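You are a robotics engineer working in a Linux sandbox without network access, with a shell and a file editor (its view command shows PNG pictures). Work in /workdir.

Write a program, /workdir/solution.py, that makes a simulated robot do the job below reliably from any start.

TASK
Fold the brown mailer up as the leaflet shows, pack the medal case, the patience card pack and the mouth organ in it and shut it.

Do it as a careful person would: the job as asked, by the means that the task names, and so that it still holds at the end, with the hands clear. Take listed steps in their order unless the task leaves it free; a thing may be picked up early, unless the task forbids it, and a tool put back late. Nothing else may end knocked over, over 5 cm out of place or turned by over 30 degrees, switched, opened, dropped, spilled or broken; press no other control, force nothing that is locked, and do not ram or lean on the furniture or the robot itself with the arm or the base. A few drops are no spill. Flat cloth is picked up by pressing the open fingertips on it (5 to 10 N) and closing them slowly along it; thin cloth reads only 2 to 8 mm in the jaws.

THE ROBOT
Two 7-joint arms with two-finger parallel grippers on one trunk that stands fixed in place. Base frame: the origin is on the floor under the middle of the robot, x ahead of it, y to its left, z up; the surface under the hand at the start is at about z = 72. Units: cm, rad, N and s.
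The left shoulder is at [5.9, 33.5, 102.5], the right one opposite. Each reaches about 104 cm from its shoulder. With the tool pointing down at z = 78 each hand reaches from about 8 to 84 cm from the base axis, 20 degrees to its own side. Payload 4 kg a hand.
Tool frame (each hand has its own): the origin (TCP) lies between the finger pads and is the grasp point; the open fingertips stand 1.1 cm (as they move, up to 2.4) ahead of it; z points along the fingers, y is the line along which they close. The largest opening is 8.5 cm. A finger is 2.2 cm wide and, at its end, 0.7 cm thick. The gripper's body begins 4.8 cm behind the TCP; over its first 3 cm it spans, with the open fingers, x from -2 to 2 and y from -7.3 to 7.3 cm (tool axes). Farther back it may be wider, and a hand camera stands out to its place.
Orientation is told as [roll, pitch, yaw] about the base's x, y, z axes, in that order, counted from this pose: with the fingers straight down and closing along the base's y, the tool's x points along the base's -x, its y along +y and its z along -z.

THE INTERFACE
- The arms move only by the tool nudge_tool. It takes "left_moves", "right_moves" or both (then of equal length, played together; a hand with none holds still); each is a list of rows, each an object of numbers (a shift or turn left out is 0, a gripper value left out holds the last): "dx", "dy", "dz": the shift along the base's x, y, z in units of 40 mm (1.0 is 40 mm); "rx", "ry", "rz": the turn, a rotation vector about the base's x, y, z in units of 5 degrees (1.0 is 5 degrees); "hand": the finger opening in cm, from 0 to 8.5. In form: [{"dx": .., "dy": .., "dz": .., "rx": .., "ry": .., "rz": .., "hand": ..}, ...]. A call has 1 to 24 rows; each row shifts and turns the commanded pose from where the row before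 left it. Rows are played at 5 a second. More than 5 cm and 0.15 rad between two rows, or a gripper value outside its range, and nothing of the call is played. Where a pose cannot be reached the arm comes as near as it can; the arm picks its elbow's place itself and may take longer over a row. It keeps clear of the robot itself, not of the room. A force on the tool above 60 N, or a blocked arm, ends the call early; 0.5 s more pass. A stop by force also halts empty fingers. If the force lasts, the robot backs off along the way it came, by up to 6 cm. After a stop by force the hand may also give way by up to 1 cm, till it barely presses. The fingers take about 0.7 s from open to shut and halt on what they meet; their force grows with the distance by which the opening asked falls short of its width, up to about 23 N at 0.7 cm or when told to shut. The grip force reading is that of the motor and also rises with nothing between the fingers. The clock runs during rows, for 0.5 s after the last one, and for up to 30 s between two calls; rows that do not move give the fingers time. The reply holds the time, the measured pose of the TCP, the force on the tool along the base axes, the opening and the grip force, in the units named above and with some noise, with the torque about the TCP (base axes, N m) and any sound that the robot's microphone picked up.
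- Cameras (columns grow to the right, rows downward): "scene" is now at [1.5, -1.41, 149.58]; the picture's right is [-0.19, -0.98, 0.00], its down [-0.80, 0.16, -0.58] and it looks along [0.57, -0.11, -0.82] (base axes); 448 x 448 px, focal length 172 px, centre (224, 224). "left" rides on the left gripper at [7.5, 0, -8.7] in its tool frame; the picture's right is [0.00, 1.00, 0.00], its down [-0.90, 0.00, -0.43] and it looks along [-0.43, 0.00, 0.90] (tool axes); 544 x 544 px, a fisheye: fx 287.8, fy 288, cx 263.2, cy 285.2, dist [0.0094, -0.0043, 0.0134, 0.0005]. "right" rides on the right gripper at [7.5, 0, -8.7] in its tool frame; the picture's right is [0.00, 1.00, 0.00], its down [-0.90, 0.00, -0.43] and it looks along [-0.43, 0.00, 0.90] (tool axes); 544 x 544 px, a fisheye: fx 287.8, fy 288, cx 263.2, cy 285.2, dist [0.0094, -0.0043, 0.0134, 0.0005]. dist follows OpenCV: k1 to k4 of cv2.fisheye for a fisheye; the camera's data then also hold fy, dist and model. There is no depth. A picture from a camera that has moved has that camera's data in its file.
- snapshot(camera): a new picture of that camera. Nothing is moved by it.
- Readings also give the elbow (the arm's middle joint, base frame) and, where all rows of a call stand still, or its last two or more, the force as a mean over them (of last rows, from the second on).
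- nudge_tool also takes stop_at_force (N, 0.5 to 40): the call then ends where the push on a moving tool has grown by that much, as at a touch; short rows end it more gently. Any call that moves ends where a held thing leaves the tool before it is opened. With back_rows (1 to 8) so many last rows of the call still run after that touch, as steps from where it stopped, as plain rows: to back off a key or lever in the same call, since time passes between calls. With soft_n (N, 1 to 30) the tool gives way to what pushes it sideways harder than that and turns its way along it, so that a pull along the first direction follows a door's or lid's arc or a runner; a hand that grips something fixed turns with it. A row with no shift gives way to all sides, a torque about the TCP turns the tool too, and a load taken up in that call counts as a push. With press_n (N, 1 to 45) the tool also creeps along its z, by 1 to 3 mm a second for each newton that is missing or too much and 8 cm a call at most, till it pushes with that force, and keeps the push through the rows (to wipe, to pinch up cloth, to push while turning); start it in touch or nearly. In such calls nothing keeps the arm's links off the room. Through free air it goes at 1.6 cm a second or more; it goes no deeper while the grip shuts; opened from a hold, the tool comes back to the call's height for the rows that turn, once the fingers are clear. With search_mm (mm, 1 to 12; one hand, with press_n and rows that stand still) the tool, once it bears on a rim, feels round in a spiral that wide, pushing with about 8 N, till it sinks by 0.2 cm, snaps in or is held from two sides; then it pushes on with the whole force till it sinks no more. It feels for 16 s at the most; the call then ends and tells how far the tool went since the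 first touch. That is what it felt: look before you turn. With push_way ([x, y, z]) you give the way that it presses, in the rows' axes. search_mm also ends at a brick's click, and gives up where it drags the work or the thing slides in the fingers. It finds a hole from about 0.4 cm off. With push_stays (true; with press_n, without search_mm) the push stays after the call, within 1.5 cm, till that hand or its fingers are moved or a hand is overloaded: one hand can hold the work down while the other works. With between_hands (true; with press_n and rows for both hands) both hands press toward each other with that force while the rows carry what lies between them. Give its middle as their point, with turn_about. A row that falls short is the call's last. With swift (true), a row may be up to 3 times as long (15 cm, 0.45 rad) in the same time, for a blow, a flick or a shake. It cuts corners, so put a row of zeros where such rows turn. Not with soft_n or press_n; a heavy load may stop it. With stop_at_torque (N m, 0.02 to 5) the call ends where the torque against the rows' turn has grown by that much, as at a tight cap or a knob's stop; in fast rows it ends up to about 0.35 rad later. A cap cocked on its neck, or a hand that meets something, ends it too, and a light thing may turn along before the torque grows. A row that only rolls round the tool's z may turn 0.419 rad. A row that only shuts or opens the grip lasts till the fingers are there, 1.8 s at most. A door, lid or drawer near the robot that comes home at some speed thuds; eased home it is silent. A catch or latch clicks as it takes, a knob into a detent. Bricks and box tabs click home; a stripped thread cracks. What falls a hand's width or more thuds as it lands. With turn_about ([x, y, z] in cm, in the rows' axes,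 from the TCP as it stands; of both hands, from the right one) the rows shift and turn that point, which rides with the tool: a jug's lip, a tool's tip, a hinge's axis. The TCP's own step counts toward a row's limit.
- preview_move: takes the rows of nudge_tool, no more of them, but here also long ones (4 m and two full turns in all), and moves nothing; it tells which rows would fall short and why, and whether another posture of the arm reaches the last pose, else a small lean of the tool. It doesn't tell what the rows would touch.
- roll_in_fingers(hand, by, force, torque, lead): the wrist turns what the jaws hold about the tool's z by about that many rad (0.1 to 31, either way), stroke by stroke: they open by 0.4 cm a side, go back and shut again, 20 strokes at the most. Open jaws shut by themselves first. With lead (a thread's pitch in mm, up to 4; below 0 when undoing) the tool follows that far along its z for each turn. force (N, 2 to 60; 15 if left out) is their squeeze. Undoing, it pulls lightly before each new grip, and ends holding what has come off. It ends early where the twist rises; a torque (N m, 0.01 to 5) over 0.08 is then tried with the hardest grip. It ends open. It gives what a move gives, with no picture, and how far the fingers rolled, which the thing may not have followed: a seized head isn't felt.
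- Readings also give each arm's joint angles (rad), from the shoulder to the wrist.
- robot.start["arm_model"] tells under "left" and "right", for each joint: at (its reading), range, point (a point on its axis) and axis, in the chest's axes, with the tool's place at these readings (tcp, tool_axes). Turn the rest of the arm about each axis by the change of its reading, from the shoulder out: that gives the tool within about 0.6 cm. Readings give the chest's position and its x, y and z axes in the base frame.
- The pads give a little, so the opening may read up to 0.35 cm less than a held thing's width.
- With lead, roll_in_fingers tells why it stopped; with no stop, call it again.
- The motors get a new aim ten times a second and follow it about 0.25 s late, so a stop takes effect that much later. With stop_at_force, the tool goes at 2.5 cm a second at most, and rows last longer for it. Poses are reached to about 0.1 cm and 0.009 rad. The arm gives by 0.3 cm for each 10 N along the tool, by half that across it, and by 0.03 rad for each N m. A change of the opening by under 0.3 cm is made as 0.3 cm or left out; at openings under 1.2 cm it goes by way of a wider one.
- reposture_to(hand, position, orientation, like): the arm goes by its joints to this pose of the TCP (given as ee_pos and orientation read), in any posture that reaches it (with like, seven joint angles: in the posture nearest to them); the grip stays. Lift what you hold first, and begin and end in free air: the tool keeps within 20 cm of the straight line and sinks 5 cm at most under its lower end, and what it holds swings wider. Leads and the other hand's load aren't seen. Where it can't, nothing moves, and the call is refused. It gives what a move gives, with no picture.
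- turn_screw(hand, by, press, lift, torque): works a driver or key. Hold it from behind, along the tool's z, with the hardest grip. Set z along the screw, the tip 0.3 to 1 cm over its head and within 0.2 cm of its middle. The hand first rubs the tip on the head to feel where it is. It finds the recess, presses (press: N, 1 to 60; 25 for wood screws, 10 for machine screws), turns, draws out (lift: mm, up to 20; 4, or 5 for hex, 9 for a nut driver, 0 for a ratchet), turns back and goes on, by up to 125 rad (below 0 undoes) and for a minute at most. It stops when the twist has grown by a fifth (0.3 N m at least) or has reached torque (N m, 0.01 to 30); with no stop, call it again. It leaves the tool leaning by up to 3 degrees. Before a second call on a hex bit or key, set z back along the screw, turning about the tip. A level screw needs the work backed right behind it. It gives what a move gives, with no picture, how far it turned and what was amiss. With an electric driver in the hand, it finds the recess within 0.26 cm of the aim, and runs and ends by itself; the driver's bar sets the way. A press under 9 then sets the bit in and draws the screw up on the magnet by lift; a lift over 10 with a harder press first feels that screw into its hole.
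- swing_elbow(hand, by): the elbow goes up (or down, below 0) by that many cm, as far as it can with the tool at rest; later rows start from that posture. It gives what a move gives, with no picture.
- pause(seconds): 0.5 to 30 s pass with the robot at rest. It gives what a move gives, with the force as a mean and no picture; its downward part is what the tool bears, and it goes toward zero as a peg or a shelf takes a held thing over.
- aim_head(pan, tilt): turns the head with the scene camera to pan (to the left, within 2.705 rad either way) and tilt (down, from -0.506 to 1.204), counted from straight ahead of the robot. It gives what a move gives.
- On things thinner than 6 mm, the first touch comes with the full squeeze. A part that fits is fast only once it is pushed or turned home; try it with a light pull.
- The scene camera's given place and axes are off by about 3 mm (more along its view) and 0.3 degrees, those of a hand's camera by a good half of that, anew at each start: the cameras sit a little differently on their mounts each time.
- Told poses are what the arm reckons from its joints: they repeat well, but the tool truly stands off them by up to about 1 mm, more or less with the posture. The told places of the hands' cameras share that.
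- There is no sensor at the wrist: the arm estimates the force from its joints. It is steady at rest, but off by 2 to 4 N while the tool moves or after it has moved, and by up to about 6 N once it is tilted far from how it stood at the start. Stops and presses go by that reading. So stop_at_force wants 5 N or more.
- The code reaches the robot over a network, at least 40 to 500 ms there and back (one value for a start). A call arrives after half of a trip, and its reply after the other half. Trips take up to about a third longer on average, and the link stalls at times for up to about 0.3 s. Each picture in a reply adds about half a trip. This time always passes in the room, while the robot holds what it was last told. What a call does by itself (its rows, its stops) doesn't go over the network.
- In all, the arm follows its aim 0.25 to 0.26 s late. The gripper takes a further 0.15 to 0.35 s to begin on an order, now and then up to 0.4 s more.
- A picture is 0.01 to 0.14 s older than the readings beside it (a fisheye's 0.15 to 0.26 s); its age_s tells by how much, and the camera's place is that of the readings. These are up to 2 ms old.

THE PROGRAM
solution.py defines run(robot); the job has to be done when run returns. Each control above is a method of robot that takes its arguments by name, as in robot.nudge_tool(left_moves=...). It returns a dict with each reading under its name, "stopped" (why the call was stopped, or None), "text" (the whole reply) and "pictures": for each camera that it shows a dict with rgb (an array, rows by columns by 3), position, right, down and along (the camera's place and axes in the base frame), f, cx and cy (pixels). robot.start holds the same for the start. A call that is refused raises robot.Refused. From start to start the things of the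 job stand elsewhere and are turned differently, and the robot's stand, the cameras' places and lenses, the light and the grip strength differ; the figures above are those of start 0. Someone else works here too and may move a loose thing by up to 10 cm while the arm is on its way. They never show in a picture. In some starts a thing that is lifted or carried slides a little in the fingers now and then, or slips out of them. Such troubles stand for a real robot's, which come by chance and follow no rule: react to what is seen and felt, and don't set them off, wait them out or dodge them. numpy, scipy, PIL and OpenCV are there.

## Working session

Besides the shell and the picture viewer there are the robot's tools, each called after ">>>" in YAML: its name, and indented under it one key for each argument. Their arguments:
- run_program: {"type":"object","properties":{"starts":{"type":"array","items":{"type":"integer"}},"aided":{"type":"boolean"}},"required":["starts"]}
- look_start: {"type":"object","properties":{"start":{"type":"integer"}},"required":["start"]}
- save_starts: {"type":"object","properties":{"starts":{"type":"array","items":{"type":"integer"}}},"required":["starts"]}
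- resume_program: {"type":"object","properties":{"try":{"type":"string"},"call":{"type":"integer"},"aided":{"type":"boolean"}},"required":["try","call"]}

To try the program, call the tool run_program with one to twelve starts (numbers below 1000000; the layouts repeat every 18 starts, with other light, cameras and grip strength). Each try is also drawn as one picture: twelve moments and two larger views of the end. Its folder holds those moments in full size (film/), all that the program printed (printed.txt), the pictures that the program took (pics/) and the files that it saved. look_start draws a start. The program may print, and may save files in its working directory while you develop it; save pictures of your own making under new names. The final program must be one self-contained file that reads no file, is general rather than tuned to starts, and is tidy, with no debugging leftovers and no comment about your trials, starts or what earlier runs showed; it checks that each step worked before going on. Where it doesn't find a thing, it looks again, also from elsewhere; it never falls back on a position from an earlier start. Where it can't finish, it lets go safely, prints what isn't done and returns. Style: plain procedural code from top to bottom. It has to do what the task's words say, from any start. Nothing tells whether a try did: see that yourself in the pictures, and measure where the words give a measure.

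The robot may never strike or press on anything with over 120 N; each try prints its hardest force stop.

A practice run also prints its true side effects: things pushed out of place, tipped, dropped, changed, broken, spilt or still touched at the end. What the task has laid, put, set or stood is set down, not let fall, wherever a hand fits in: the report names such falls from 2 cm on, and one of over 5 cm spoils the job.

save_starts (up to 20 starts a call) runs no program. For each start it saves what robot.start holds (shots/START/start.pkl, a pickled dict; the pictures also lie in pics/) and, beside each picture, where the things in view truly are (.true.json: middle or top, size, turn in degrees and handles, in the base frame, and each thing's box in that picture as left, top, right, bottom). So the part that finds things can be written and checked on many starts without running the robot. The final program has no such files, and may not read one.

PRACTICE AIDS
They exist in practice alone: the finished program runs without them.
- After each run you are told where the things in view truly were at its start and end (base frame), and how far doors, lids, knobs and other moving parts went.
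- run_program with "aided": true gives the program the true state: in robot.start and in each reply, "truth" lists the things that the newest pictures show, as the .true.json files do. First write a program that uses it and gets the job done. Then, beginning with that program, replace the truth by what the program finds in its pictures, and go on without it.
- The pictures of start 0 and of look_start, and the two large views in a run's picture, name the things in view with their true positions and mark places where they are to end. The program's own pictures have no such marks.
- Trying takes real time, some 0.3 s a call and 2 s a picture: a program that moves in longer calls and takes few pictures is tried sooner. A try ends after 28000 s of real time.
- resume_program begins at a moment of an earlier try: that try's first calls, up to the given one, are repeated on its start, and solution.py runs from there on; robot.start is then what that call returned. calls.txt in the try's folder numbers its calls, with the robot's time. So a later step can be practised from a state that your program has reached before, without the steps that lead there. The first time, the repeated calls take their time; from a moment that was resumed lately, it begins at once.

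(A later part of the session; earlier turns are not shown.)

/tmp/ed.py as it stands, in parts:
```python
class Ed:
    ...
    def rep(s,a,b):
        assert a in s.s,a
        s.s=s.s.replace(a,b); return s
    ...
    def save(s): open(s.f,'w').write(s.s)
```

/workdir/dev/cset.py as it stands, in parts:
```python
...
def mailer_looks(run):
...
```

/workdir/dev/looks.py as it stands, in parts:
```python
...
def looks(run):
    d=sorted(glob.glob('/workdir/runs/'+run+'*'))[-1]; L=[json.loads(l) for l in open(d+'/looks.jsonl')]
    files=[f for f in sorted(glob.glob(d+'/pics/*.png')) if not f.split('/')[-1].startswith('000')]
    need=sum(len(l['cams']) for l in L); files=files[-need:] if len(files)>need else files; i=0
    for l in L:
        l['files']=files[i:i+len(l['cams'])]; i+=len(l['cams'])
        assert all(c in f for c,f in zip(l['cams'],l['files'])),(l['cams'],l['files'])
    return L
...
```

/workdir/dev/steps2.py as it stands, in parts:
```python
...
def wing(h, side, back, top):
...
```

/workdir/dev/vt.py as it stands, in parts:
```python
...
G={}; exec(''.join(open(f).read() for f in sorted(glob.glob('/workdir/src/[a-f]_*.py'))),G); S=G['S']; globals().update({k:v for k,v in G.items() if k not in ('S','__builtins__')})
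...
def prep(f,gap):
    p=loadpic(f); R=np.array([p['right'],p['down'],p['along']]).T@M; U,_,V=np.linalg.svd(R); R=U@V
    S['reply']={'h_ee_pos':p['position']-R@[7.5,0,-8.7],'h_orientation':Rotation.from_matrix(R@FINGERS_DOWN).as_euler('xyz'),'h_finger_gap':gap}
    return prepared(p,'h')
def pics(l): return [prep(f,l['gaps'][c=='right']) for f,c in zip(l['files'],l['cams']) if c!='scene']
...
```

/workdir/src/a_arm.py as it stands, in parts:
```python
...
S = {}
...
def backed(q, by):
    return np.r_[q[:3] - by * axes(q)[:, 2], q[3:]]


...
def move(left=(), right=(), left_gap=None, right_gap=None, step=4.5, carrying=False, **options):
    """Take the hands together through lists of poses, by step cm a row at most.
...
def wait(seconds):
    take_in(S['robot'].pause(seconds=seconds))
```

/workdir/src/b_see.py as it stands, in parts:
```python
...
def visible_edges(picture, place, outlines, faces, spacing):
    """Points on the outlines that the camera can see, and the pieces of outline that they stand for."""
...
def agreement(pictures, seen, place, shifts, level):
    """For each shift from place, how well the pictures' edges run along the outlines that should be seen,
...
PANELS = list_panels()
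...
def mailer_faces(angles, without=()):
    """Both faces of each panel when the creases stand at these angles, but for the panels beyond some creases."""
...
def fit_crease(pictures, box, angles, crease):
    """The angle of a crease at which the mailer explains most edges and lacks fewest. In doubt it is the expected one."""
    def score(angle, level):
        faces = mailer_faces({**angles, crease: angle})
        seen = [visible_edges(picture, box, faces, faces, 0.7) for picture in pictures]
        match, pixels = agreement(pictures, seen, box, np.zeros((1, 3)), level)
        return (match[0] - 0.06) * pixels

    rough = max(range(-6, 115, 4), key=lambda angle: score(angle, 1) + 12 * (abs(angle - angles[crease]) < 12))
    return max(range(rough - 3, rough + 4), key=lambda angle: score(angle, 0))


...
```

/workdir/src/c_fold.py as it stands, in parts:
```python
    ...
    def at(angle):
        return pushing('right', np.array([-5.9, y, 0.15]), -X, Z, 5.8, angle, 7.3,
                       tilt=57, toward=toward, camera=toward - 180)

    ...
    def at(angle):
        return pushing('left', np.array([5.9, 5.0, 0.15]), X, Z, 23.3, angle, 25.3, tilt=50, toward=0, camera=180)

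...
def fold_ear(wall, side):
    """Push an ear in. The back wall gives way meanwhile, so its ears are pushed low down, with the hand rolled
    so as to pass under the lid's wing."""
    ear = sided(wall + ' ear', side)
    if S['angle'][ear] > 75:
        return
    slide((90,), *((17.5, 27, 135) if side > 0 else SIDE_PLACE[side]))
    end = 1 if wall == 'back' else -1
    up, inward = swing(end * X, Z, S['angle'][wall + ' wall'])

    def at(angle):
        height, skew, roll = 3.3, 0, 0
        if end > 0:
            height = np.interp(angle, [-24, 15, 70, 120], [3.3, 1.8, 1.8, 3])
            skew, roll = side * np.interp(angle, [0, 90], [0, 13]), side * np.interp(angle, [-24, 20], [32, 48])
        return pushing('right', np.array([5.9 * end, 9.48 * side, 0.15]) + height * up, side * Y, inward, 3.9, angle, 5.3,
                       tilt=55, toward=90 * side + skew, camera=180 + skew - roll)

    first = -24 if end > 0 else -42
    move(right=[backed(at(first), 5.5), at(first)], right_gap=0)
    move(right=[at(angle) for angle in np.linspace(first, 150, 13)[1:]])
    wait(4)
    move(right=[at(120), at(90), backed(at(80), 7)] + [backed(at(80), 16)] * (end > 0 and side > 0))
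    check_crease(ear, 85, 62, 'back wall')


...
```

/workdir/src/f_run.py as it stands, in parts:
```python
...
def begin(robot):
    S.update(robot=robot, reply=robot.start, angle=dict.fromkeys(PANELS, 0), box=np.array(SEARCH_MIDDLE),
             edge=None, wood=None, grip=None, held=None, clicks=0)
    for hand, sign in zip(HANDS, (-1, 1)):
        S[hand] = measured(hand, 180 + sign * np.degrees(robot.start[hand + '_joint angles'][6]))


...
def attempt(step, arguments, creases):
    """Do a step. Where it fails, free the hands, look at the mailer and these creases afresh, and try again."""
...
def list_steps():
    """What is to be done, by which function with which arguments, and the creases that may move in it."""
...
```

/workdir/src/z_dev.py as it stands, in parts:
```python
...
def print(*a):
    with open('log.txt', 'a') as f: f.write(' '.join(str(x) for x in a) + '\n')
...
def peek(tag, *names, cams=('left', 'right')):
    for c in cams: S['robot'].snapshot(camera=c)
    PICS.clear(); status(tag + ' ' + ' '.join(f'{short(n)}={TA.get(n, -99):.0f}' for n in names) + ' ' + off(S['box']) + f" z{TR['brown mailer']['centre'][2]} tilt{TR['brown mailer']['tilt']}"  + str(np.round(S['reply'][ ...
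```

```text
truly, at the start (base frame, cm): brown mailer middle [56.9, 26.2, 72.1], turned -122.0 degrees; medal case middle [73.8, -26.5, 74.0], turned -91.0 degrees; brown mailer inside top [57.2, 26.0, 72.3], turned -122.0 degrees; patience card pack middle [64.0, -26.5, 74.0], turned -105.0 degrees; mouth organ middle [54.5, -25.1, 74.1], turned -89.0 degrees; yellow job board middle [64.0, -26.0, 72.6], turned -95.0 degrees; brown mailer front wall middle [48.9, 31.3, 72.1], turned to 0.0 degrees (shut 90.0, open 0.0); brown mailer right front ear middle [42.4, 21.0, 72.1], turned to -0.0 degrees (shut 90.0, open 0.0); brown mailer right outer wall middle [49.7, 14.8, 72.1], turned to -0.0 degrees (shut 90.0, open 0.0); brown mailer right wall top middle [47.5, 11.4, 72.1], turned to 0.0 degrees (shut 90.0, open 0.0); brown mailer right inner wall middle [45.4, 8.1, 72.1], turned to 0.0 degrees (shut 90.0, open 0.0); brown mailer back wall middle [65.0, 21.1, 72.1], turned to -0.0 degrees (shut 90.0, open 0.0); brown mailer right back ear middle [58.3, 10.9, 72.1], turned to 0.0 degrees (shut 90.0, open 0.0); brown mailer left front ear middle [55.5, 41.5, 72.1], turned to -0.0 degrees (shut 90.0, open 0.0); brown mailer left outer wall middle [64.2, 37.6, 72.1], turned to -0.0 degrees (shut 90.0, open 0.0); brown mailer left back ear middle [71.4, 31.4, 72.1], turned to 0.0 degrees (shut 90.0, open 0.0)
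truly, at the end (base frame, cm): brown mailer left wall top middle [48.0, 29.9, 79.5], turned to 87.3 degrees (shut 90.0, open 0.0); brown mailer left outer wall middle [48.0, 30.2, 75.8], turned to 89.6 degrees (shut 90.0, open 0.0); brown mailer lid middle [48.0, 20.4, 79.2], turned to 91.3 degrees (shut 90.0, open 0.0); brown mailer front wall middle [42.0, 20.4, 75.8], turned to 89.3 degrees (shut 90.0, open 0.0); brown mailer right wall top middle [47.8, 10.9, 79.5], turned to 87.5 degrees (shut 90.0, open 0.0); brown mailer right inner wall middle [47.9, 11.2, 75.9], turned to 91.9 degrees (shut 90.0, open 0.0); brown mailer right outer wall middle [47.8, 10.5, 75.8], turned to 89.6 degrees (shut 90.0, open 0.0); yellow job board middle [64.0, -26.0, 72.6], turned -95.0 degrees
truly, parts that move: brown mailer front wall turns from 90 (shut) to 0 (open) degrees: 0 at the start, 0 to 157 on the way, 89.3 at the end; brown mailer right front ear turns from 90 (shut) to 0 (open) degrees: -0 at the start, -64.1 to 149.7 on the way, 89.5 at the end; brown mailer right outer wall turns from 90 (shut) to 0 (open) degrees: -0 at the start, -0 to 90 on the way, 89.6 at the end; brown mailer right wall top turns from 90 (shut) to 0 (open) degrees: 0 at the start, 0 to 98.8 on the way, 87.5 at the end; brown mailer right inner wall turns from 90 (shut) to 0 (open) degrees: 0 at the start, 0 to 109.7 on the way, 91.9 at the end; brown mailer back wall turns from 90 (shut) to 0 (open) degrees: -0 at the start, -0 to 134.3 on the way, 91 at the end; brown mailer right back ear turns from 90 (shut) to 0 (open) degrees: 0 at the start, -0.2 to 146.7 on the way, 89.5 at the end; brown mailer left front ear turns from 90 (shut) to 0 (open) degrees: -0 at the start, -64.1 to 146.7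 on the way, 89.5 at the end
The mailer is folded, packed and shut.

start 20005: the program ran to its end; ended at 729 s after 345 calls; force stops 0; side effects: none; picture: runs/068_start20005/film.png
truly, at the start (base frame, cm): brown mailer middle [57.0, 35.9, 72.1], turned -101.0 degrees; medal case middle [65.7, -0.3, 74.0], turned 3.0 degrees; brown mailer inside top [57.4, 35.9, 72.3], turned -101.0 degrees; patience card pack middle [66.5, -10.1, 74.0], turned -11.0 degrees; mouth organ middle [65.9, -19.6, 74.1], turned 5.0 degrees; brown mailer front wall middle [47.7, 37.7, 72.1], turned to 0.0 degrees (shut 90.0, open 0.0); yellow job board middle [66.0, -10.1, 72.6], turned -1.0 degrees; brown mailer right front ear middle [45.5, 25.7, 72.1], turned to -0.0 degrees (shut 90.0, open 0.0); brown mailer right outer wall middle [54.6, 22.7, 72.1], turned to -0.0 degrees (shut 90.0, open 0.0); brown mailer left front ear middle [50.0, 49.6, 72.1], turned to -0.0 degrees (shut 90.0, open 0.0); brown mailer back wall middle [66.4, 34.2, 72.1], turned to -0.0 degrees (shut 90.0, open 0.0); brown mailer left outer wall middle [59.5, 49.2, 72.1], turned to -0.0 degrees (shut 90.0, open 0.0); brown mailer right wall top middle [53.8, 18.8, 72.1], turned to 0.0 degrees (shut 90.0, open 0.0); brown mailer right back ear middle [64.1, 22.3, 72.1], turned to 0.0 degrees (shut 90.0, open 0.0); brown mailer left wall top middle [60.2, 53.1, 72.1], turned to 0.0 degrees (shut 90.0, open 0.0); brown mailer left back ear middle [68.5, 46.2, 72.1], turned to 0.0 degrees (shut 90.0, open 0.0)
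truly, at the end (base frame, cm): brown mailer left wall top middle [48.8, 29.5, 79.5], turned to 87.3 degrees (shut 90.0, open 0.0); brown mailer left outer wall middle [48.8, 29.9, 75.8], turned to 89.6 degrees (shut 90.0, open 0.0); brown mailer left inner wall middle [48.8, 29.1, 75.9], turned to 92.1 degrees (shut 90.0, open 0.0); brown mailer lid middle [48.7, 20.0, 79.2], turned to 91.3 degrees (shut 90.0, open 0.0); brown mailer front wall middle [42.7, 20.0, 75.8], turned to 89.3 degrees (shut 90.0, open 0.0); brown mailer right wall top middle [48.6, 10.5, 79.5], turned to 86.7 degrees (shut 90.0, open 0.0); brown mailer right inner wall middle [48.6, 10.9, 75.9], turned to 92.7 degrees (shut 90.0, open 0.0); brown mailer right outer wall middle [48.6, 10.1, 75.8], turned to 89.6 degrees (shut 90.0, open 0.0); yellow job board middle [66.0, -10.1, 72.6], turned -1.0 degrees
truly, parts that move: brown mailer front wall turns from 90 (shut) to 0 (open) degrees: 0 at the start, 0 to 154.9 on the way, 89.3 at the end; brown mailer right front ear turns from 90 (shut) to 0 (open) degrees: -0 at the start, -57.3 to 149.2 on the way, 89.5 at the end; brown mailer right outer wall turns from 90 (shut) to 0 (open) degrees: -0 at the start, -0 to 90 on the way, 89.6 at the end; brown mailer left front ear turns from 90 (shut) to 0 (open) degrees: -0 at the start, -57.3 to 146.2 on the way, 89.5 at the end; brown mailer back wall turns from 90 (shut) to 0 (open) degrees: -0 at the start, -0 to 134.3 on the way, 91 at the end; brown mailer left outer wall turns from 90 (shut) to 0 (open) degrees: -0 at the start, -0.1 to 90.1 on the way, 89.6 at the end; brown mailer right wall top turns from 90 (shut) to 0 (open) degrees: 0 at the start, 0 to 99 on the way, 86.7 at the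 end; brown mailer right back ear turns from 90 (shut) to 0 (open) degrees: 0 at the start, -0.2 to 145.1 on the way, 89.5 at the end
Try 1 failed: the mouth organ is not between the fingers.
The mailer is folded, packed and shut.

start 300010: the program ran to its end; ended at 630 s after 280 calls; force stops 0; side effects: none; picture: runs/068_start300010/film.png
truly, at the start (base frame, cm): brown mailer middle [59.3, 19.5, 72.1], turned -110.0 degrees; medal case middle [62.9, -16.1, 74.0], turned 38.0 degrees; brown mailer inside top [59.6, 19.4, 72.3], turned -110.0 degrees; patience card pack middle [69.1, -23.8, 74.0], turned 24.0 degrees; mouth organ middle [74.0, -31.9, 74.1], turned 40.0 degrees; brown mailer front wall middle [50.3, 22.7, 72.1], turned to 0.0 degrees (shut 90.0, open 0.0); brown mailer right front ear middle [46.3, 11.3, 72.1], turned to -0.0 degrees (shut 90.0, open 0.0); brown mailer right outer wall middle [54.7, 6.8, 72.1], turned to -0.0 degrees (shut 90.0, open 0.0); brown mailer right wall top middle [53.4, 3.0, 72.1], turned to 0.0 degrees (shut 90.0, open 0.0); brown mailer back wall middle [68.3, 16.3, 72.1], turned to -0.0 degrees (shut 90.0, open 0.0); brown mailer left front ear middle [54.5, 34.1, 72.1], turned to -0.0 degrees (shut 90.0, open 0.0); brown mailer right back ear middle [64.0, 4.9, 72.1], turned to 0.0 degrees (shut 90.0, open 0.0); brown mailer right inner wall middle [52.0, -0.7, 72.1], turned to 0.0 degrees (shut 90.0, open 0.0); brown mailer left outer wall middle [63.8, 32.2, 72.1], turned to -0.0 degrees (shut 90.0, open 0.0); brown mailer left wall top middle [65.2, 36.0, 72.1], turned to 0.0 degrees (shut 90.0, open 0.0); yellow job board middle [68.7, -24.0, 72.6], turned 34.0 degrees
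truly, at the end (base frame, cm): brown mailer left wall top middle [49.2, 30.0, 79.5], turned to 87.3 degrees (shut 90.0, open 0.0); brown mailer left outer wall middle [49.2, 30.3, 75.8], turned to 89.6 degrees (shut 90.0, open 0.0); brown mailer lid middle [49.4, 20.5, 79.2], turned to 91.3 degrees (shut 90.0, open 0.0); brown mailer front wall middle [43.4, 20.4, 75.8], turned to 89.3 degrees (shut 90.0, open 0.0); brown mailer back wall middle [55.2, 20.5, 75.8], turned to 91.0 degrees (shut 90.0, open 0.0); brown mailer right wall top middle [49.5, 10.9, 79.5], turned to 85.1 degrees (shut 90.0, open 0.0); brown mailer right inner wall middle [49.5, 11.3, 75.9], turned to 94.3 degrees (shut 90.0, open 0.0); brown mailer right outer wall middle [49.5, 10.6, 75.8], turned to 89.6 degrees (shut 90.0, open 0.0); yellow job board middle [68.7, -24.0, 72.6], turned 34.0 degrees
truly, parts that move: brown mailer front wall turns from 90 (shut) to 0 (open) degrees: 0 at the start, 0 to 155.7 on the way, 89.3 at the end; brown mailer right front ear turns from 90 (shut) to 0 (open) degrees: -0 at the start, -60 to 144.7 on the way, 89.5 at the end; brown mailer right outer wall turns from 90 (shut) to 0 (open) degrees: -0 at the start, -0 to 90 on the way, 89.6 at the end; brown mailer right wall top turns from 90 (shut) to 0 (open) degrees: 0 at the start, 0 to 98.7 on the way, 85.1 at the end; brown mailer back wall turns from 90 (shut) to 0 (open) degrees: -0 at the start, -0 to 134.6 on the way, 91 at the end; brown mailer left front ear turns from 90 (shut) to 0 (open) degrees: -0 at the start, -60 to 151 on the way, 89.5 at the end; brown mailer right back ear turns from 90 (shut) to 0 (open) degrees: 0 at the start, -0.6 to 144.1 on the way, 89.5 at the end; brown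 mailer right inner wall turns from 90 (shut) to 0 (open) degrees: 0 at the start, 0 to 108.3 on the way, 94.3 at the end
The mailer is folded, packed and shut.

start 4013: the program ran to its end; ended at 556 s after 279 calls; force stops 0; side effects: none; picture: runs/068_start4013/film.png
truly, at the start (base frame, cm): brown mailer middle [57.9, 20.6, 72.1], turned -71.0 degrees; medal case middle [74.9, -20.5, 74.0], turned -98.0 degrees; brown mailer inside top [58.3, 20.7, 72.3], turned -71.0 degrees; patience card pack middle [65.1, -19.4, 74.0], turned -112.0 degrees; mouth organ middle [55.9, -17.0, 74.1], turned -96.0 degrees; brown mailer front wall middle [48.9, 17.5, 72.1], turned to 0.0 degrees (shut 90.0, open 0.0); brown mailer right front ear middle [52.9, 6.0, 72.1], turned to -0.0 degrees (shut 90.0, open 0.0); brown mailer left front ear middle [45.1, 29.1, 72.1], turned to -0.0 degrees (shut 90.0, open 0.0); brown mailer right outer wall middle [62.2, 7.8, 72.1], turned to -0.0 degrees (shut 90.0, open 0.0); brown mailer left outer wall middle [53.6, 33.3, 72.1], turned to -0.0 degrees (shut 90.0, open 0.0); brown mailer back wall middle [67.0, 23.6, 72.1], turned to -0.0 degrees (shut 90.0, open 0.0); brown mailer right wall top middle [63.5, 4.0, 72.1], turned to 0.0 degrees (shut 90.0, open 0.0); brown mailer left wall top middle [52.4, 37.1, 72.1], turned to 0.0 degrees (shut 90.0, open 0.0); brown mailer right back ear middle [70.7, 12.1, 72.1], turned to 0.0 degrees (shut 90.0, open 0.0); brown mailer left back ear middle [63.0, 35.1, 72.1], turned to 0.0 degrees (shut 90.0, open 0.0); yellow job board middle [65.2, -18.9, 72.6], turned -102.0 degrees
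truly, at the end (base frame, cm): brown mailer left wall top middle [49.6, 29.3, 79.5], turned to 88.4 degrees (shut 90.0, open 0.0); brown mailer left outer wall middle [49.6, 29.6, 75.8], turned to 89.6 degrees (shut 90.0, open 0.0); brown mailer left lid wing middle [49.7, 28.3, 76.5], turned to 93.7 degrees (shut 90.0, open 0.0); brown mailer lid middle [49.7, 19.8, 79.2], turned to 91.3 degrees (shut 90.0, open 0.0); brown mailer front wall middle [43.7, 19.7, 75.8], turned to 89.2 degrees (shut 90.0, open 0.0); brown mailer back wall middle [55.5, 19.8, 75.8], turned to 91.0 degrees (shut 90.0, open 0.0); brown mailer right wall top middle [49.7, 10.2, 79.5], turned to 86.6 degrees (shut 90.0, open 0.0); brown mailer right inner wall middle [49.7, 10.6, 75.9], turned to 92.8 degrees (shut 90.0, open 0.0); brown mailer right outer wall middle [49.7, 9.9, 75.8], turned to 89.6 degrees (shut 90.0, open 0.0); yellow job board middle [65.2, -18.9, 72.6], turned -102.0 degrees
truly, parts that move: brown mailer front wall turns from 90 (shut) to 0 (open) degrees: 0 at the start, 0 to 158.4 on the way, 89.2 at the end; brown mailer right front ear turns from 90 (shut) to 0 (open) degrees: -0 at the start, -68.8 to 148.8 on the way, 89.5 at the end; brown mailer left front ear turns from 90 (shut) to 0 (open) degrees: -0 at the start, -68.8 to 146.6 on the way, 89.5 at the end; brown mailer right outer wall turns from 90 (shut) to 0 (open) degrees: -0 at the start, -0 to 90.1 on the way, 89.6 at the end; brown mailer left outer wall turns from 90 (shut) to 0 (open) degrees: -0 at the start, -0.1 to 90 on the way, 89.6 at the end; brown mailer back wall turns from 90 (shut) to 0 (open) degrees: -0 at the start, -0 to 134.5 on the way, 91 at the end; brown mailer right wall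 top turns from 90 (shut) to 0 (open) degrees: 0 at the start, 0 to 99.3 on the way, 86.6 at the end; brown mailer left wall top turns from 90 (shut) to 0 (open) degrees: 0 at the start, 0 to 98.8 on the way, 88.4 at the end
The mailer is folded, packed and shut.

start 50020: the program ran to its end; ended at 737 s after 345 calls; force stops 0; side effects: none; picture: runs/068_start50020/film.png
truly, at the start (base frame, cm): brown mailer middle [62.6, 30.6, 72.1], turned -43.0 degrees; medal case middle [74.5, -9.0, 74.0], turned -104.0 degrees; brown mailer inside top [62.9, 30.8, 72.3], turned -43.0 degrees; patience card pack middle [64.9, -6.8, 74.0], turned -118.0 degrees; mouth organ middle [56.0, -3.4, 74.1], turned -102.0 degrees; yellow job board middle [65.1, -6.3, 72.6], turned -108.0 degrees; brown mailer left front ear middle [47.3, 32.1, 72.1], turned to -0.0 degrees (shut 90.0, open 0.0); brown mailer left wall top middle [49.9, 42.6, 72.1], turned to 0.0 degrees (shut 90.0, open 0.0); brown mailer left outer wall middle [52.8, 39.8, 72.1], turned to -0.0 degrees (shut 90.0, open 0.0); brown mailer left inner wall middle [47.0, 45.3, 72.1], turned to 0.0 degrees (shut 90.0, open 0.0); brown mailer front wall middle [56.0, 23.6, 72.1], turned to 0.0 degrees (shut 90.0, open 0.0); brown mailer left back ear middle [60.2, 45.7, 72.1], turned to 0.0 degrees (shut 90.0, open 0.0); brown mailer right front ear middle [64.9, 15.4, 72.1], turned to -0.0 degrees (shut 90.0, open 0.0); brown mailer back wall middle [69.2, 37.5, 72.1], turned to -0.0 degrees (shut 90.0, open 0.0)
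truly, at the end (base frame, cm): brown mailer left wall top middle [48.7, 29.7, 79.5], turned to 88.3 degrees (shut 90.0, open 0.0); brown mailer left outer wall middle [48.7, 30.1, 75.8], turned to 89.6 degrees (shut 90.0, open 0.0); brown mailer left lid wing middle [48.8, 28.7, 76.5], turned to 94.5 degrees (shut 90.0, open 0.0); brown mailer lid middle [48.8, 20.2, 79.2], turned to 91.3 degrees (shut 90.0, open 0.0); brown mailer front wall middle [42.8, 20.2, 75.8], turned to 89.3 degrees (shut 90.0, open 0.0); brown mailer back wall middle [54.6, 20.3, 75.8], turned to 91.0 degrees (shut 90.0, open 0.0); brown mailer right wall top middle [48.8, 10.7, 79.5], turned to 86.0 degrees (shut 90.0, open 0.0); brown mailer right inner wall middle [48.8, 11.1, 75.9], turned to 93.4 degrees (shut 90.0, open 0.0); brown mailer right outer wall middle [48.9, 10.4, 75.8], turned to 89.6 degrees (shut 90.0, open 0.0); yellow job board middle [65.1, -6.3, 72.6], turned -108.0 degrees
truly, parts that move: brown mailer left front ear turns from 90 (shut) to 0 (open) degrees: -0 at the start, -62 to 146.1 on the way, 89.5 at the end; brown mailer left wall top turns from 90 (shut) to 0 (open) degrees: 0 at the start, 0 to 98.2 on the way, 88.3 at the end; brown mailer left outer wall turns from 90 (shut) to 0 (open) degrees: -0 at the start, -0.1 to 90 on the way, 89.6 at the end; brown mailer left inner wall turns from 90 (shut) to 0 (open) degrees: 0 at the start, 0 to 109.2 on the way, 91.2 at the end; brown mailer front wall turns from 90 (shut) to 0 (open) degrees: 0 at the start, 0 to 156.4 on the way, 89.3 at the end; brown mailer left back ear turns from 90 (shut) to 0 (open) degrees: 0 at the start, -0.5 to 141.9 on the way, 89.5 at the end; brown mailer right front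 ear turns from 90 (shut) to 0 (open) degrees: -0 at the start, -62 to 147.8 on the way, 89.5 at the end; brown mailer back wall turns from 90 (shut) to 0 (open) degrees: -0 at the start, -0 to 134.5 on the way, 91 at the end
Try 1 failed: the mouth organ is not between the fingers.
The mailer is folded, packed and shut.

start 777777: the program ran to its end; ended at 553 s after 280 calls; force stops 0; side effects: none; picture: runs/068_start777777/film.png
truly, at the start (base frame, cm): brown mailer middle [60.6, 25.7, 72.1], turned -106.0 degrees; medal case middle [55.4, -21.7, 74.0], turned 125.0 degrees; brown mailer inside top [61.0, 25.6, 72.3], turned -106.0 degrees; patience card pack middle [63.3, -15.9, 74.0], turned 111.0 degrees; mouth organ middle [71.7, -11.4, 74.1], turned 127.0 degrees; yellow job board middle [63.6, -16.3, 72.6], turned 121.0 degrees; brown mailer front wall middle [51.5, 28.3, 72.1], turned to 0.0 degrees (shut 90.0, open 0.0); brown mailer right front ear middle [48.3, 16.6, 72.1], turned to -0.0 degrees (shut 90.0, open 0.0); brown mailer right inner wall middle [54.9, 5.1, 72.1], turned to 0.0 degrees (shut 90.0, open 0.0); brown mailer right outer wall middle [57.0, 12.7, 72.1], turned to -0.0 degrees (shut 90.0, open 0.0); brown mailer right wall top middle [55.9, 8.9, 72.1], turned to 0.0 degrees (shut 90.0, open 0.0); brown mailer left front ear middle [54.8, 40.0, 72.1], turned to -0.0 degrees (shut 90.0, open 0.0); brown mailer back wall middle [69.8, 23.2, 72.1], turned to -0.0 degrees (shut 90.0, open 0.0); brown mailer right back ear middle [66.4, 11.5, 72.1], turned to 0.0 degrees (shut 90.0, open 0.0); brown mailer left outer wall middle [64.3, 38.7, 72.1], turned to -0.0 degrees (shut 90.0, open 0.0); brown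 mailer left wall top middle [65.4, 42.6, 72.1], turned to 0.0 degrees (shut 90.0, open 0.0)
truly, at the end (base frame, cm): brown mailer left wall top middle [48.7, 29.5, 79.4], turned to 90.4 degrees (shut 90.0, open 0.0); brown mailer left outer wall middle [48.7, 29.9, 75.8], turned to 89.6 degrees (shut 90.0, open 0.0); brown mailer left lid wing middle [48.8, 28.6, 76.5], turned to 93.2 degrees (shut 90.0, open 0.0); brown mailer lid middle [48.6, 20.0, 79.3], turned to 90.8 degrees (shut 90.0, open 0.0); brown mailer front wall middle [42.6, 20.1, 75.8], turned to 89.3 degrees (shut 90.0, open 0.0); brown mailer back wall middle [54.4, 20.0, 75.8], turned to 91.0 degrees (shut 90.0, open 0.0); brown mailer right wall top middle [48.5, 10.5, 79.5], turned to 87.4 degrees (shut 90.0, open 0.0); brown mailer right inner wall middle [48.5, 10.9, 75.9], turned to 92.1 degrees (shut 90.0, open 0.0); brown mailer right outer wall middle [48.5, 10.2, 75.8], turned to 89.6 degrees (shut 90.0, open 0.0); yellow job board middle [63.6, -16.3, 72.6], turned 121.0 degrees
truly, parts that move: brown mailer front wall turns from 90 (shut) to 0 (open) degrees: 0 at the start, 0 to 151.4 on the way, 89.3 at the end; brown mailer right front ear turns from 90 (shut) to 0 (open) degrees: -0 at the start, -44.6 to 147.9 on the way, 89.5 at the end; brown mailer right inner wall turns from 90 (shut) to 0 (open) degrees: 0 at the start, 0 to 109.3 on the way, 92.1 at the end; brown mailer right outer wall turns from 90 (shut) to 0 (open) degrees: -0 at the start, -0 to 90 on the way, 89.6 at the end; brown mailer right wall top turns from 90 (shut) to 0 (open) degrees: 0 at the start, 0 to 98.9 on the way, 87.4 at the end; brown mailer left front ear turns from 90 (shut) to 0 (open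) degrees: -0 at the start, -44.6 to 146.6 on the way, 89.5 at the end; brown mailer back wall turns from 90 (shut) to 0 (open) degrees: -0 at the start, -0 to 134.4 on the way, 91 at the end; brown mailer right back ear turns from 90 (shut) to 0 (open) degrees: 0 at the start, -0.2 to 145.9 on the way, 89.5 at the end
The mailer is folded, packed and shut.
```

```bash
cd /workdir; ls runs/068_start55/pics/*.png | sed 's/.*\///; s/.png//' | head -32 | tr '\n' ' '; python3 - <<'E'
from PIL import Image,ImageDraw
import glob
fs=sorted(glob.glob('/workdir/runs/068_start55/pics/*.png'))
sel=fs[9:25]
W=Image.new('RGB',(4*400,4*330))
for i,f in enumerate(sel):
    im=Image.open(f).convert('RGB').crop((20,40,524,456)).resize((400,330)); ImageDraw.Draw(im).text((3,3),f.split('/')[-1],fill='yellow'); W.paste(im,(i%4*400,i//4*330))
W.save('/tmp/a.png')
E
python3 - <<'E'
import glob,json
import numpy as np
rows=[]
for d in sorted(glob.glob('/workdir/runs/06[2-4]*')):
    L=[json.loads(l) for l in open(d+'/looks.jsonl')]
    out=[]
    for l in L:
        if l['tag'] in('fold_front_wall','fold_back_wall','fold_ear'):
            a=l['angle']; out.append((round(a.get('left front ear',99)),round(a.get('right front ear',99))))
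    rows.append((d[-11:],out[:5]))
for r in rows[::2]: print(*r)
E
```

```text
000_left 000_right 000_scene 007_left 008_right 012_left 013_right 023_left 024_right 038_left 039_right 048_left 049_right 062_left 063_right 074_left 075_right 084_left 085_right 096_left 097_right 106_left 107_right 116_left 117_right 133_left 134_right 143_left 144_right 151_left 152_right 168_left /062_start1 [(-28, -28), (-28, -28), (-28, -28), (84, -28), (84, -28)]
062_start13 [(-25, -25), (-25, -25), (-25, -25), (84, -25), (84, -25)]
062_start15 [(-29, -29), (-29, -29), (-29, -29), (85, -29), (85, -29)]
062_start17 [(-37, -37), (-37, -37), (-37, -37), (83, -37), (83, -37)]
063_start10 [(-34, -34), (-34, -34), (-34, -34), (85, -34), (85, -34)]
063_start20 [(-32, -32), (-32, -32), (-32, -32), (86, -32), (86, -32)]
063_start22 [(-31, -31), (-31, -31), (-31, -31), (84, -31), (84, -31)]
063_start24 [(-36, -36), (-36, -36), (-36, -36), (84, -36), (84, -36)]
063_start27 [(-34, -34), (-34, -34), (-34, -34), (86, -34), (86, -34)]
063_start29 [(-34, -34), (-34, -34), (-34, -34), (83, -34), (83, -34)]
064_start19 [(-35, -35), (-35, -35), (-35, -35), (84, -35), (84, -35)]
064_start26 [(-32, -32), (-32, -32), (-32, -32), (82, -32), (82, -32)]
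064_start32 [(-33, -33), (-33, -33), (-33, -33), (86, -33), (86, -33)]
064_start34 [(-35, -35), (-35, -35), (-35, -35), (84, -35), (84, -35)]
064_start36 [(-33, -33), (-33, -33), (-33, -33), (84, -33), (84, -33)]
064_start38 [(-37, -37), (-37, -37), (-37, -37), (84, -37), (84, -37)]
```

View /tmp/a.png

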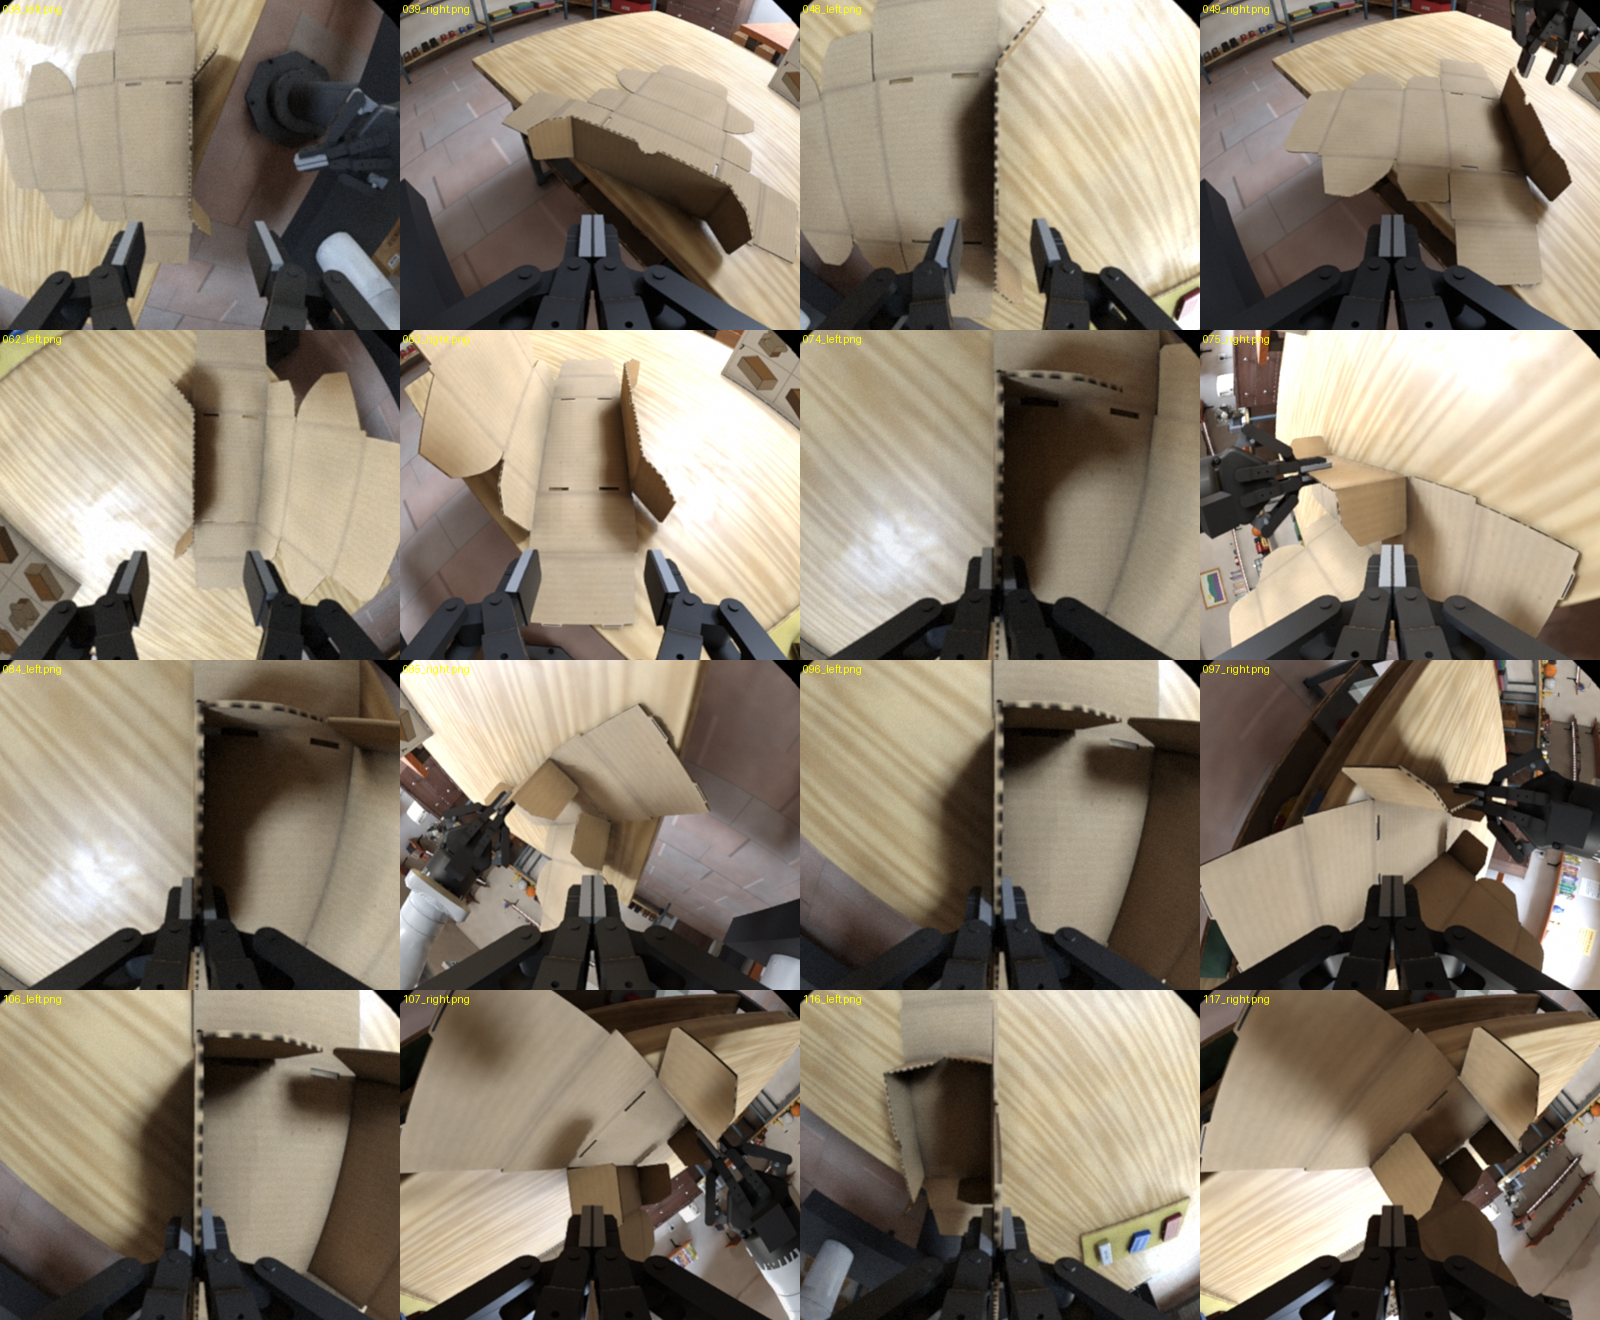

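```bash
cd /workdir; ls -t dev | head -20; cat /tmp/ed.py 2>/dev/null | head -20; cat runs/068_start55/pics/097_right.json | head -c 900; echo; f=$(ls -t dev/*.py | sed -n 3,12p); grep -l "looks.jsonl" dev/*.py; nproc
```

```text
final_065.py
verify.py
dry3.py
cset.py
evalm.py
vt.py
dry2.py
looks.py
vis.py
steps2.py
lib1.py
steps1.py
sheet.py
dry.py
model.py
top.py
lib0.py
cam.py
class Ed:
    def __init__(s,f): s.f='/workdir/src/'+f; s.s=open(s.f).read()
    def rep(s,a,b):
        assert a in s.s,a
        s.s=s.s.replace(a,b); return s
    def cut(s,a,b,new):
        i=s.s.index(a); j=s.s.index(b,i) if b else len(s.s); s.s=s.s[:i]+new+s.s[j:]; return s
    def save(s): open(s.f,'w').write(s.s)
{"position": [27.94, 18.77, 85.37], "right": [0.4271, 0.3845, 0.8183], "down": [0.3424, -0.9064, 0.2473], "along": [0.8368, 0.1745, -0.5189], "f": 287.8, "cx": 263.2, "cy": 285.2, "fy": 288.0, "dist": [0.0094, -0.0043, 0.0134, 0.0005], "model": "fisheye", "age_s": 0.202}
dev/looks.py
2
```

```bash
cd /workdir; cat dev/looks.py; echo ----; cat dev/evalm.py | head -40
```

```text
import sys,json,glob,cv2,numpy as np
def loadpic(p):
    c=json.load(open(p[:-4]+'.json')); c={k:(np.array(v) if isinstance(v,list) else v) for k,v in c.items()}; c['rgb']=cv2.imread(p)[:,:,::-1].copy(); return c
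def looks(run):
    d=sorted(glob.glob('/workdir/runs/'+run+'*'))[-1]; L=[json.loads(l) for l in open(d+'/looks.jsonl')]
    files=[f for f in sorted(glob.glob(d+'/pics/*.png')) if not f.split('/')[-1].startswith('000')]
    need=sum(len(l['cams']) for l in L); files=files[-need:] if len(files)>need else files; i=0
    for l in L:
        l['files']=files[i:i+len(l['cams'])]; i+=len(l['cams'])
        assert all(c in f for c,f in zip(l['cams'],l['files'])),(l['cams'],l['files'])
    return L
def sheet(ims,out='/workdir/pics/s.png',w=4,size=380):
    ims=[cv2.resize(i,(size,size),interpolation=cv2.INTER_AREA) for i in ims]
    while len(ims)%w: ims.append(ims[0]*0)
    cv2.imwrite(out,np.vstack([np.hstack(ims[i:i+w]) for i in range(0,len(ims),w)]))
if __name__=='__main__':
    L=looks(sys.argv[1]); ims=[]
    for k in map(int,sys.argv[2:]):
        for f in L[k]['files']:
            im=cv2.imread(f); cv2.putText(im,f"{k} {L[k]['tag']} {f.split('_')[-1][0]}",(5,25),0,0.9,(0,255,255),2); ims.append(im)
    sheet(ims)
----
"""re-run the mailer vision on recorded looks"""
from cset import *
def ev(run,only=None):
    for k,l in enumerate(mailer_looks(run)):
        if only and not only(l): continue
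        P=pics(l); S['angle']=dict(l['before']); S['box']=np.array(l['guess']); t=np.array(l['box']); t0=time.time()
        far=l['tag'] in('find_blank','shove','attempt'); M=[]
        f=G['fit_mailer']; G['fit_mailer']=lambda *a:(lambda r:(M.append(r[0]),r)[1])(f(*a))
        ok=G['find_mailer'](P,tuple(l['creases']),*((20,60) if far else (0 if min(l['gaps'])>0.15 and min(l['gaps'])<.8 else 12,30,1.3))); G['fit_mailer']=f
        e=turned(Z,-t[2])@np.r_[(S['box']-t)[:2],0]
        yield k,l,np.r_[e[:2],wrap(S['box'][2]-t[2])],M,{c:(round(90 if 'outer' in c and l['tag']!='attempt' else l['angle'].get(c,0)),S['angle'][c]) for c in l['creases']},time.time()-t0
if __name__=='__main__':
    for run in sys.argv[1:]:
        E=[]
        for k,l,e,M,a,dt in ev(run):
            E.append(e); bad=np.hypot(*e[:2])>0.55 or abs(e[2])>1.6 or any(abs(u-v)>8 for u,v in a.values()) or max(M)<0.125
            if bad: print(run,k,l['tag'],np.round(e,1),np.round(M,2),a,round(dt))
        print(run,len(E),'mean',np.round(np.mean(E,0),2),'sd',np.round(np.std(E,0),2))
```

```bash
cd /workdir; cat dev/cset.py | head -40; python3 - <<'E'
import sys; sys.path.insert(0,'/tmp')
from ed import Ed
e=Ed('b_see.py')
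e.rep("""    rough = max(range(-6, 115, 4), key=lambda angle: score(angle, 1) + 12 * (abs(angle - angles[crease]) < 12))
""","""    choices = range(-70 if 'front ear' in crease else -6, 115, 4)
    rough = max(choices, key=lambda angle: score(angle, 1) + 12 * (abs(angle - angles[crease]) < 12))
""").save()
e=Ed('c_fold.py')
e.rep("first = -24 if end > 0 else -42","first = -24 if end > 0 else -66")
e.rep("for angle in np.linspace(first, 150, 13)[1:]])\n    wait(4)\n    move(right=[at(120), at(90), backed(at(80), 7)]","for angle in np.linspace(first, 150, 13 if end > 0 else 15)[1:]])\n    wait(4)\n    move(right=[at(120), at(90), backed(at(80), 7)]")
e.rep('''"""Push an ear in. The back wall gives way meanwhile, so its ears are pushed low down, with the hand rolled
    so as to pass under the lid's wing."""''','''"""Push an ear in. The front ears are fetched from far out, since folding their wall bends them outward. The back
    wall gives way meanwhile, so its ears are pushed low down, with the hand rolled so as to pass under the lid's wing."""''')
e.save()
E
```

```text
"""data set of mailer looks: (run, look, creases, belief before)"""
import re
from vt import *
SH={''.join(w[0] for w in n.split()).upper():n for n in PANELS}
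SH.update(RW='right wing',LW='left wing',F='flap',L='lid',FW='front wall',BW='back wall')
USUAL={'left outer wall':90,'right outer wall':90,'flap':68,'left wing':96,'right wing':96}
def mailer_looks(run):
    d=sorted(glob.glob('/workdir/runs/'+run+'*'))[-1]; L=[l for l in looks(run) if l['tag'] not in THINGS]
    lines=[x for x in open(d+'/log.txt') if x.startswith('  [')]; assert len(lines)==len(L)
    prev=dict.fromkeys(PANELS,0)
    for l,x in zip(L,lines):
        l['creases']=[SH[s] for s in re.findall(r' ([A-Z]+)=-?\d+>',x)]; l['run']=run
        l['before']=dict(l['belief'])
        for c in l['creases']: l['before'][c]=prev[c]
        if l['creases'] and l['tag']!='attempt':
            c=l['creases'][-1]; l['before'][c]={'front wall':85,'back wall':72,'flap':68,'lid':90}.get(c,96 if 'wing' in c else 85 if 'ear' in c else 90)
        prev=l['belief']
        for n,u in USUAL.items():
            if l['before'][n]>60 and l['before'][n]!=90 and n not in l['creases']: l['before'][n]=u
        if l['before']['back wall']==88: l['before']['back wall']=89.5
    return L
```

```bash
cd /workdir; cat dev/vt.py | head -30
```

```text
import sys,glob,time; sys.path.insert(0,'/workdir/dev')
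from looks import *
G={}; exec(''.join(open(f).read() for f in sorted(glob.glob('/workdir/src/[a-f]_*.py'))),G); S=G['S']; globals().update({k:v for k,v in G.items() if k not in ('S','__builtins__')})
M=np.array([[0,1,0],[-.9,0,-.43],[-.43,0,.9]]); M=M/np.linalg.norm(M,axis=1)[:,None]
def prep(f,gap):
    p=loadpic(f); R=np.array([p['right'],p['down'],p['along']]).T@M; U,_,V=np.linalg.svd(R); R=U@V
    S['reply']={'h_ee_pos':p['position']-R@[7.5,0,-8.7],'h_orientation':Rotation.from_matrix(R@FINGERS_DOWN).as_euler('xyz'),'h_finger_gap':gap}
    return prepared(p,'h')
def pics(l): return [prep(f,l['gaps'][c=='right']) for f,c in zip(l['files'],l['cams']) if c!='scene']
def overlay(p,box,outlines,faces,col=(0,255,0),im=None):
    im=np.ascontiguousarray(p['rgb'][:,:,::-1]) if im is None else im
    pts,_=visible_edges(p,box,outlines,faces,0.6)
    for z in project(p,world(pts,box)): im[int(z.imag):int(z.imag)+2,int(z.real):int(z.real)+2]=col
    return im
```

```bash
cd /workdir/dev; cat > /tmp/t1.py <<'E'
import sys; sys.path.insert(0,'/workdir/dev')
from cset import *
def curve(P,box,angles,crease):
    out={}
    for a in range(-70,115,4):
        faces=mailer_faces({**angles,crease:a}); seen=[visible_edges(p,box,faces,faces,0.7) for p in P]
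        m,px=agreement(P,seen,box,np.zeros((1,3)),1); out[a]=(m[0]-0.06)*px
    return out
def summary(P,box,angles,crease):
    c=curve(P,box,angles,crease); good=max((v,a) for a,v in c.items() if a>62); bad=max((v,a) for a,v in c.items() if a<=62)
    return f'in {good[1]} out {bad[1]} margin {good[0]-bad[0]:.0f}'
if sys.argv[1]=='55':
    d='/workdir/runs/068_start55/pics/'
    P=[prep(d+'096_left.png',0.3),prep(d+'097_right.png',0)]
    S['angle']=dict.fromkeys(PANELS,0); S['angle'].update({'front wall':90,'back wall':72,'left front ear':85,'left back ear':85,'right front ear':85}); S['box']=np.array([54,28,312.])
    print(G['find_mailer'](P,('back wall','right front ear'),0,30,1.3),S['box'],S['angle']['right front ear'],S['angle']['back wall'],summary(P,S['box'],S['angle'],'right front ear'))
else:
  for run in sys.argv[1:]:
    o=[]
    for l in mailer_looks(run):
        if l['tag']=='fold_ear' and 'front ear' in l['creases'][-1]:
            P=pics(l); S['angle']=dict(l['before']); S['box']=np.array(l['guess']); c=l['creases'][-1]
            G['find_mailer'](P,tuple(l['creases']),0,30,1.3)
            o.append(f"{c[0]} {l['angle'].get(c):.0f}>{S['angle'][c]} {summary(P,S['box'],S['angle'],c)}")
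    print(run,' | '.join(o))
E
python3 /tmp/t1.py 55; R=$(ls ../runs | grep '^06[34]'); (python3 /tmp/t1.py $(echo $R | cut -d' ' -f1-12) > /tmp/o1 & python3 /tmp/t1.py $(echo $R | cut -d' ' -f13-) > /tmp/o2; wait); cat /tmp/o1 /tmp/o2
```

```text
True [ 53.66  27.48 309.5 ] -38 63 in 102 out -38 margin -65
063_start10 l 85>84 in 86 out -6 margin 88 | r 87>86 in 86 out 62 margin 61
063_start18 l 87>89 in 90 out -2 margin 143 | r 85>85 in 86 out -14 margin 61
063_start20 l 86>85 in 86 out -2 margin 182 | r 84>85 in 86 out 34 margin 82
063_start21 l 86>86 in 86 out -2 margin 140 | r 85>81 in 78 out 34 margin 33
063_start22 l 84>85 in 86 out -2 margin 73 | r 87>87 in 86 out -18 margin 58
063_start23 l 85>85 in 86 out -2 margin 83 | r 85>87 in 86 out 26 margin 30
063_start24 l 84>85 in 86 out -14 margin 161 | r 84>85 in 86 out -18 margin 57
063_start25 l 84>85 in 86 out 58 margin 95 | r 85>83 in 82 out 30 margin 38
063_start27 l 86>86 in 86 out -2 margin 159 | r 86>85 in 86 out -18 margin 82
063_start28 l 85>85 in 86 out -2 margin 120 | r 86>87 in 86 out -18 margin 74
063_start29 l 83>85 in 86 out -18 margin 116 | r 84>84 in 82 out -18 margin 58
063_start30 l 84>85 in 86 out -2 margin 118 | r 88>85 in 86 out -18 margin 87
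064_start19 l 84>84 in 86 out -6 margin 85 | r 85>77 in 78 out -14 margin 51
064_start25 l 85>85 in 86 out 58 margin 109 | r 85>84 in 82 out 62 margin 32
064_start26 l 82>85 in 86 out -6 margin 58 | r 85>86 in 86 out -18 margin 54
064_start31 l 84>85 in 86 out -14 margin 151 | r 84>85 in 86 out 30 margin 51
064_start32 l 86>86 in 86 out -2 margin 155 | r 85>84 in 86 out -14 margin 62
064_start33 l 85>91 in 90 out -2 margin 93 | r 85>85 in 86 out -18 margin 14
064_start34 l 84>85 in 86 out -2 margin 131 | r 86>86 in 86 out -18 margin 52
064_start35 l 85>86 in 86 out -14 margin 129 | r 86>82 in 82 out -18 margin 74
064_start36 l 84>85 in 86 out -2 margin 104 | r 84>80 in 78 out -38 margin 28
064_start37 l 85>85 in 86 out 62 margin 110 | r 85>83 in 82 out -14 margin 54
064_start38 l 84>86 in 86 out -14 margin 161 | r 84>88 in 86 out 30 margin 48
064_start39 l 84>85 in 86 out -14 margin 147 | r 85>82 in 82 out -14 margin 45
```

```bash
cd /workdir; ./mk <<'E'
begin(robot)
for step in list_steps()[:7]:
    attempt(*step[1:])
peek('end', 'left front ear', 'right front ear', 'left back ear', 'right back ear')
E
```

```text
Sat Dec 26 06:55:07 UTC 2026
```

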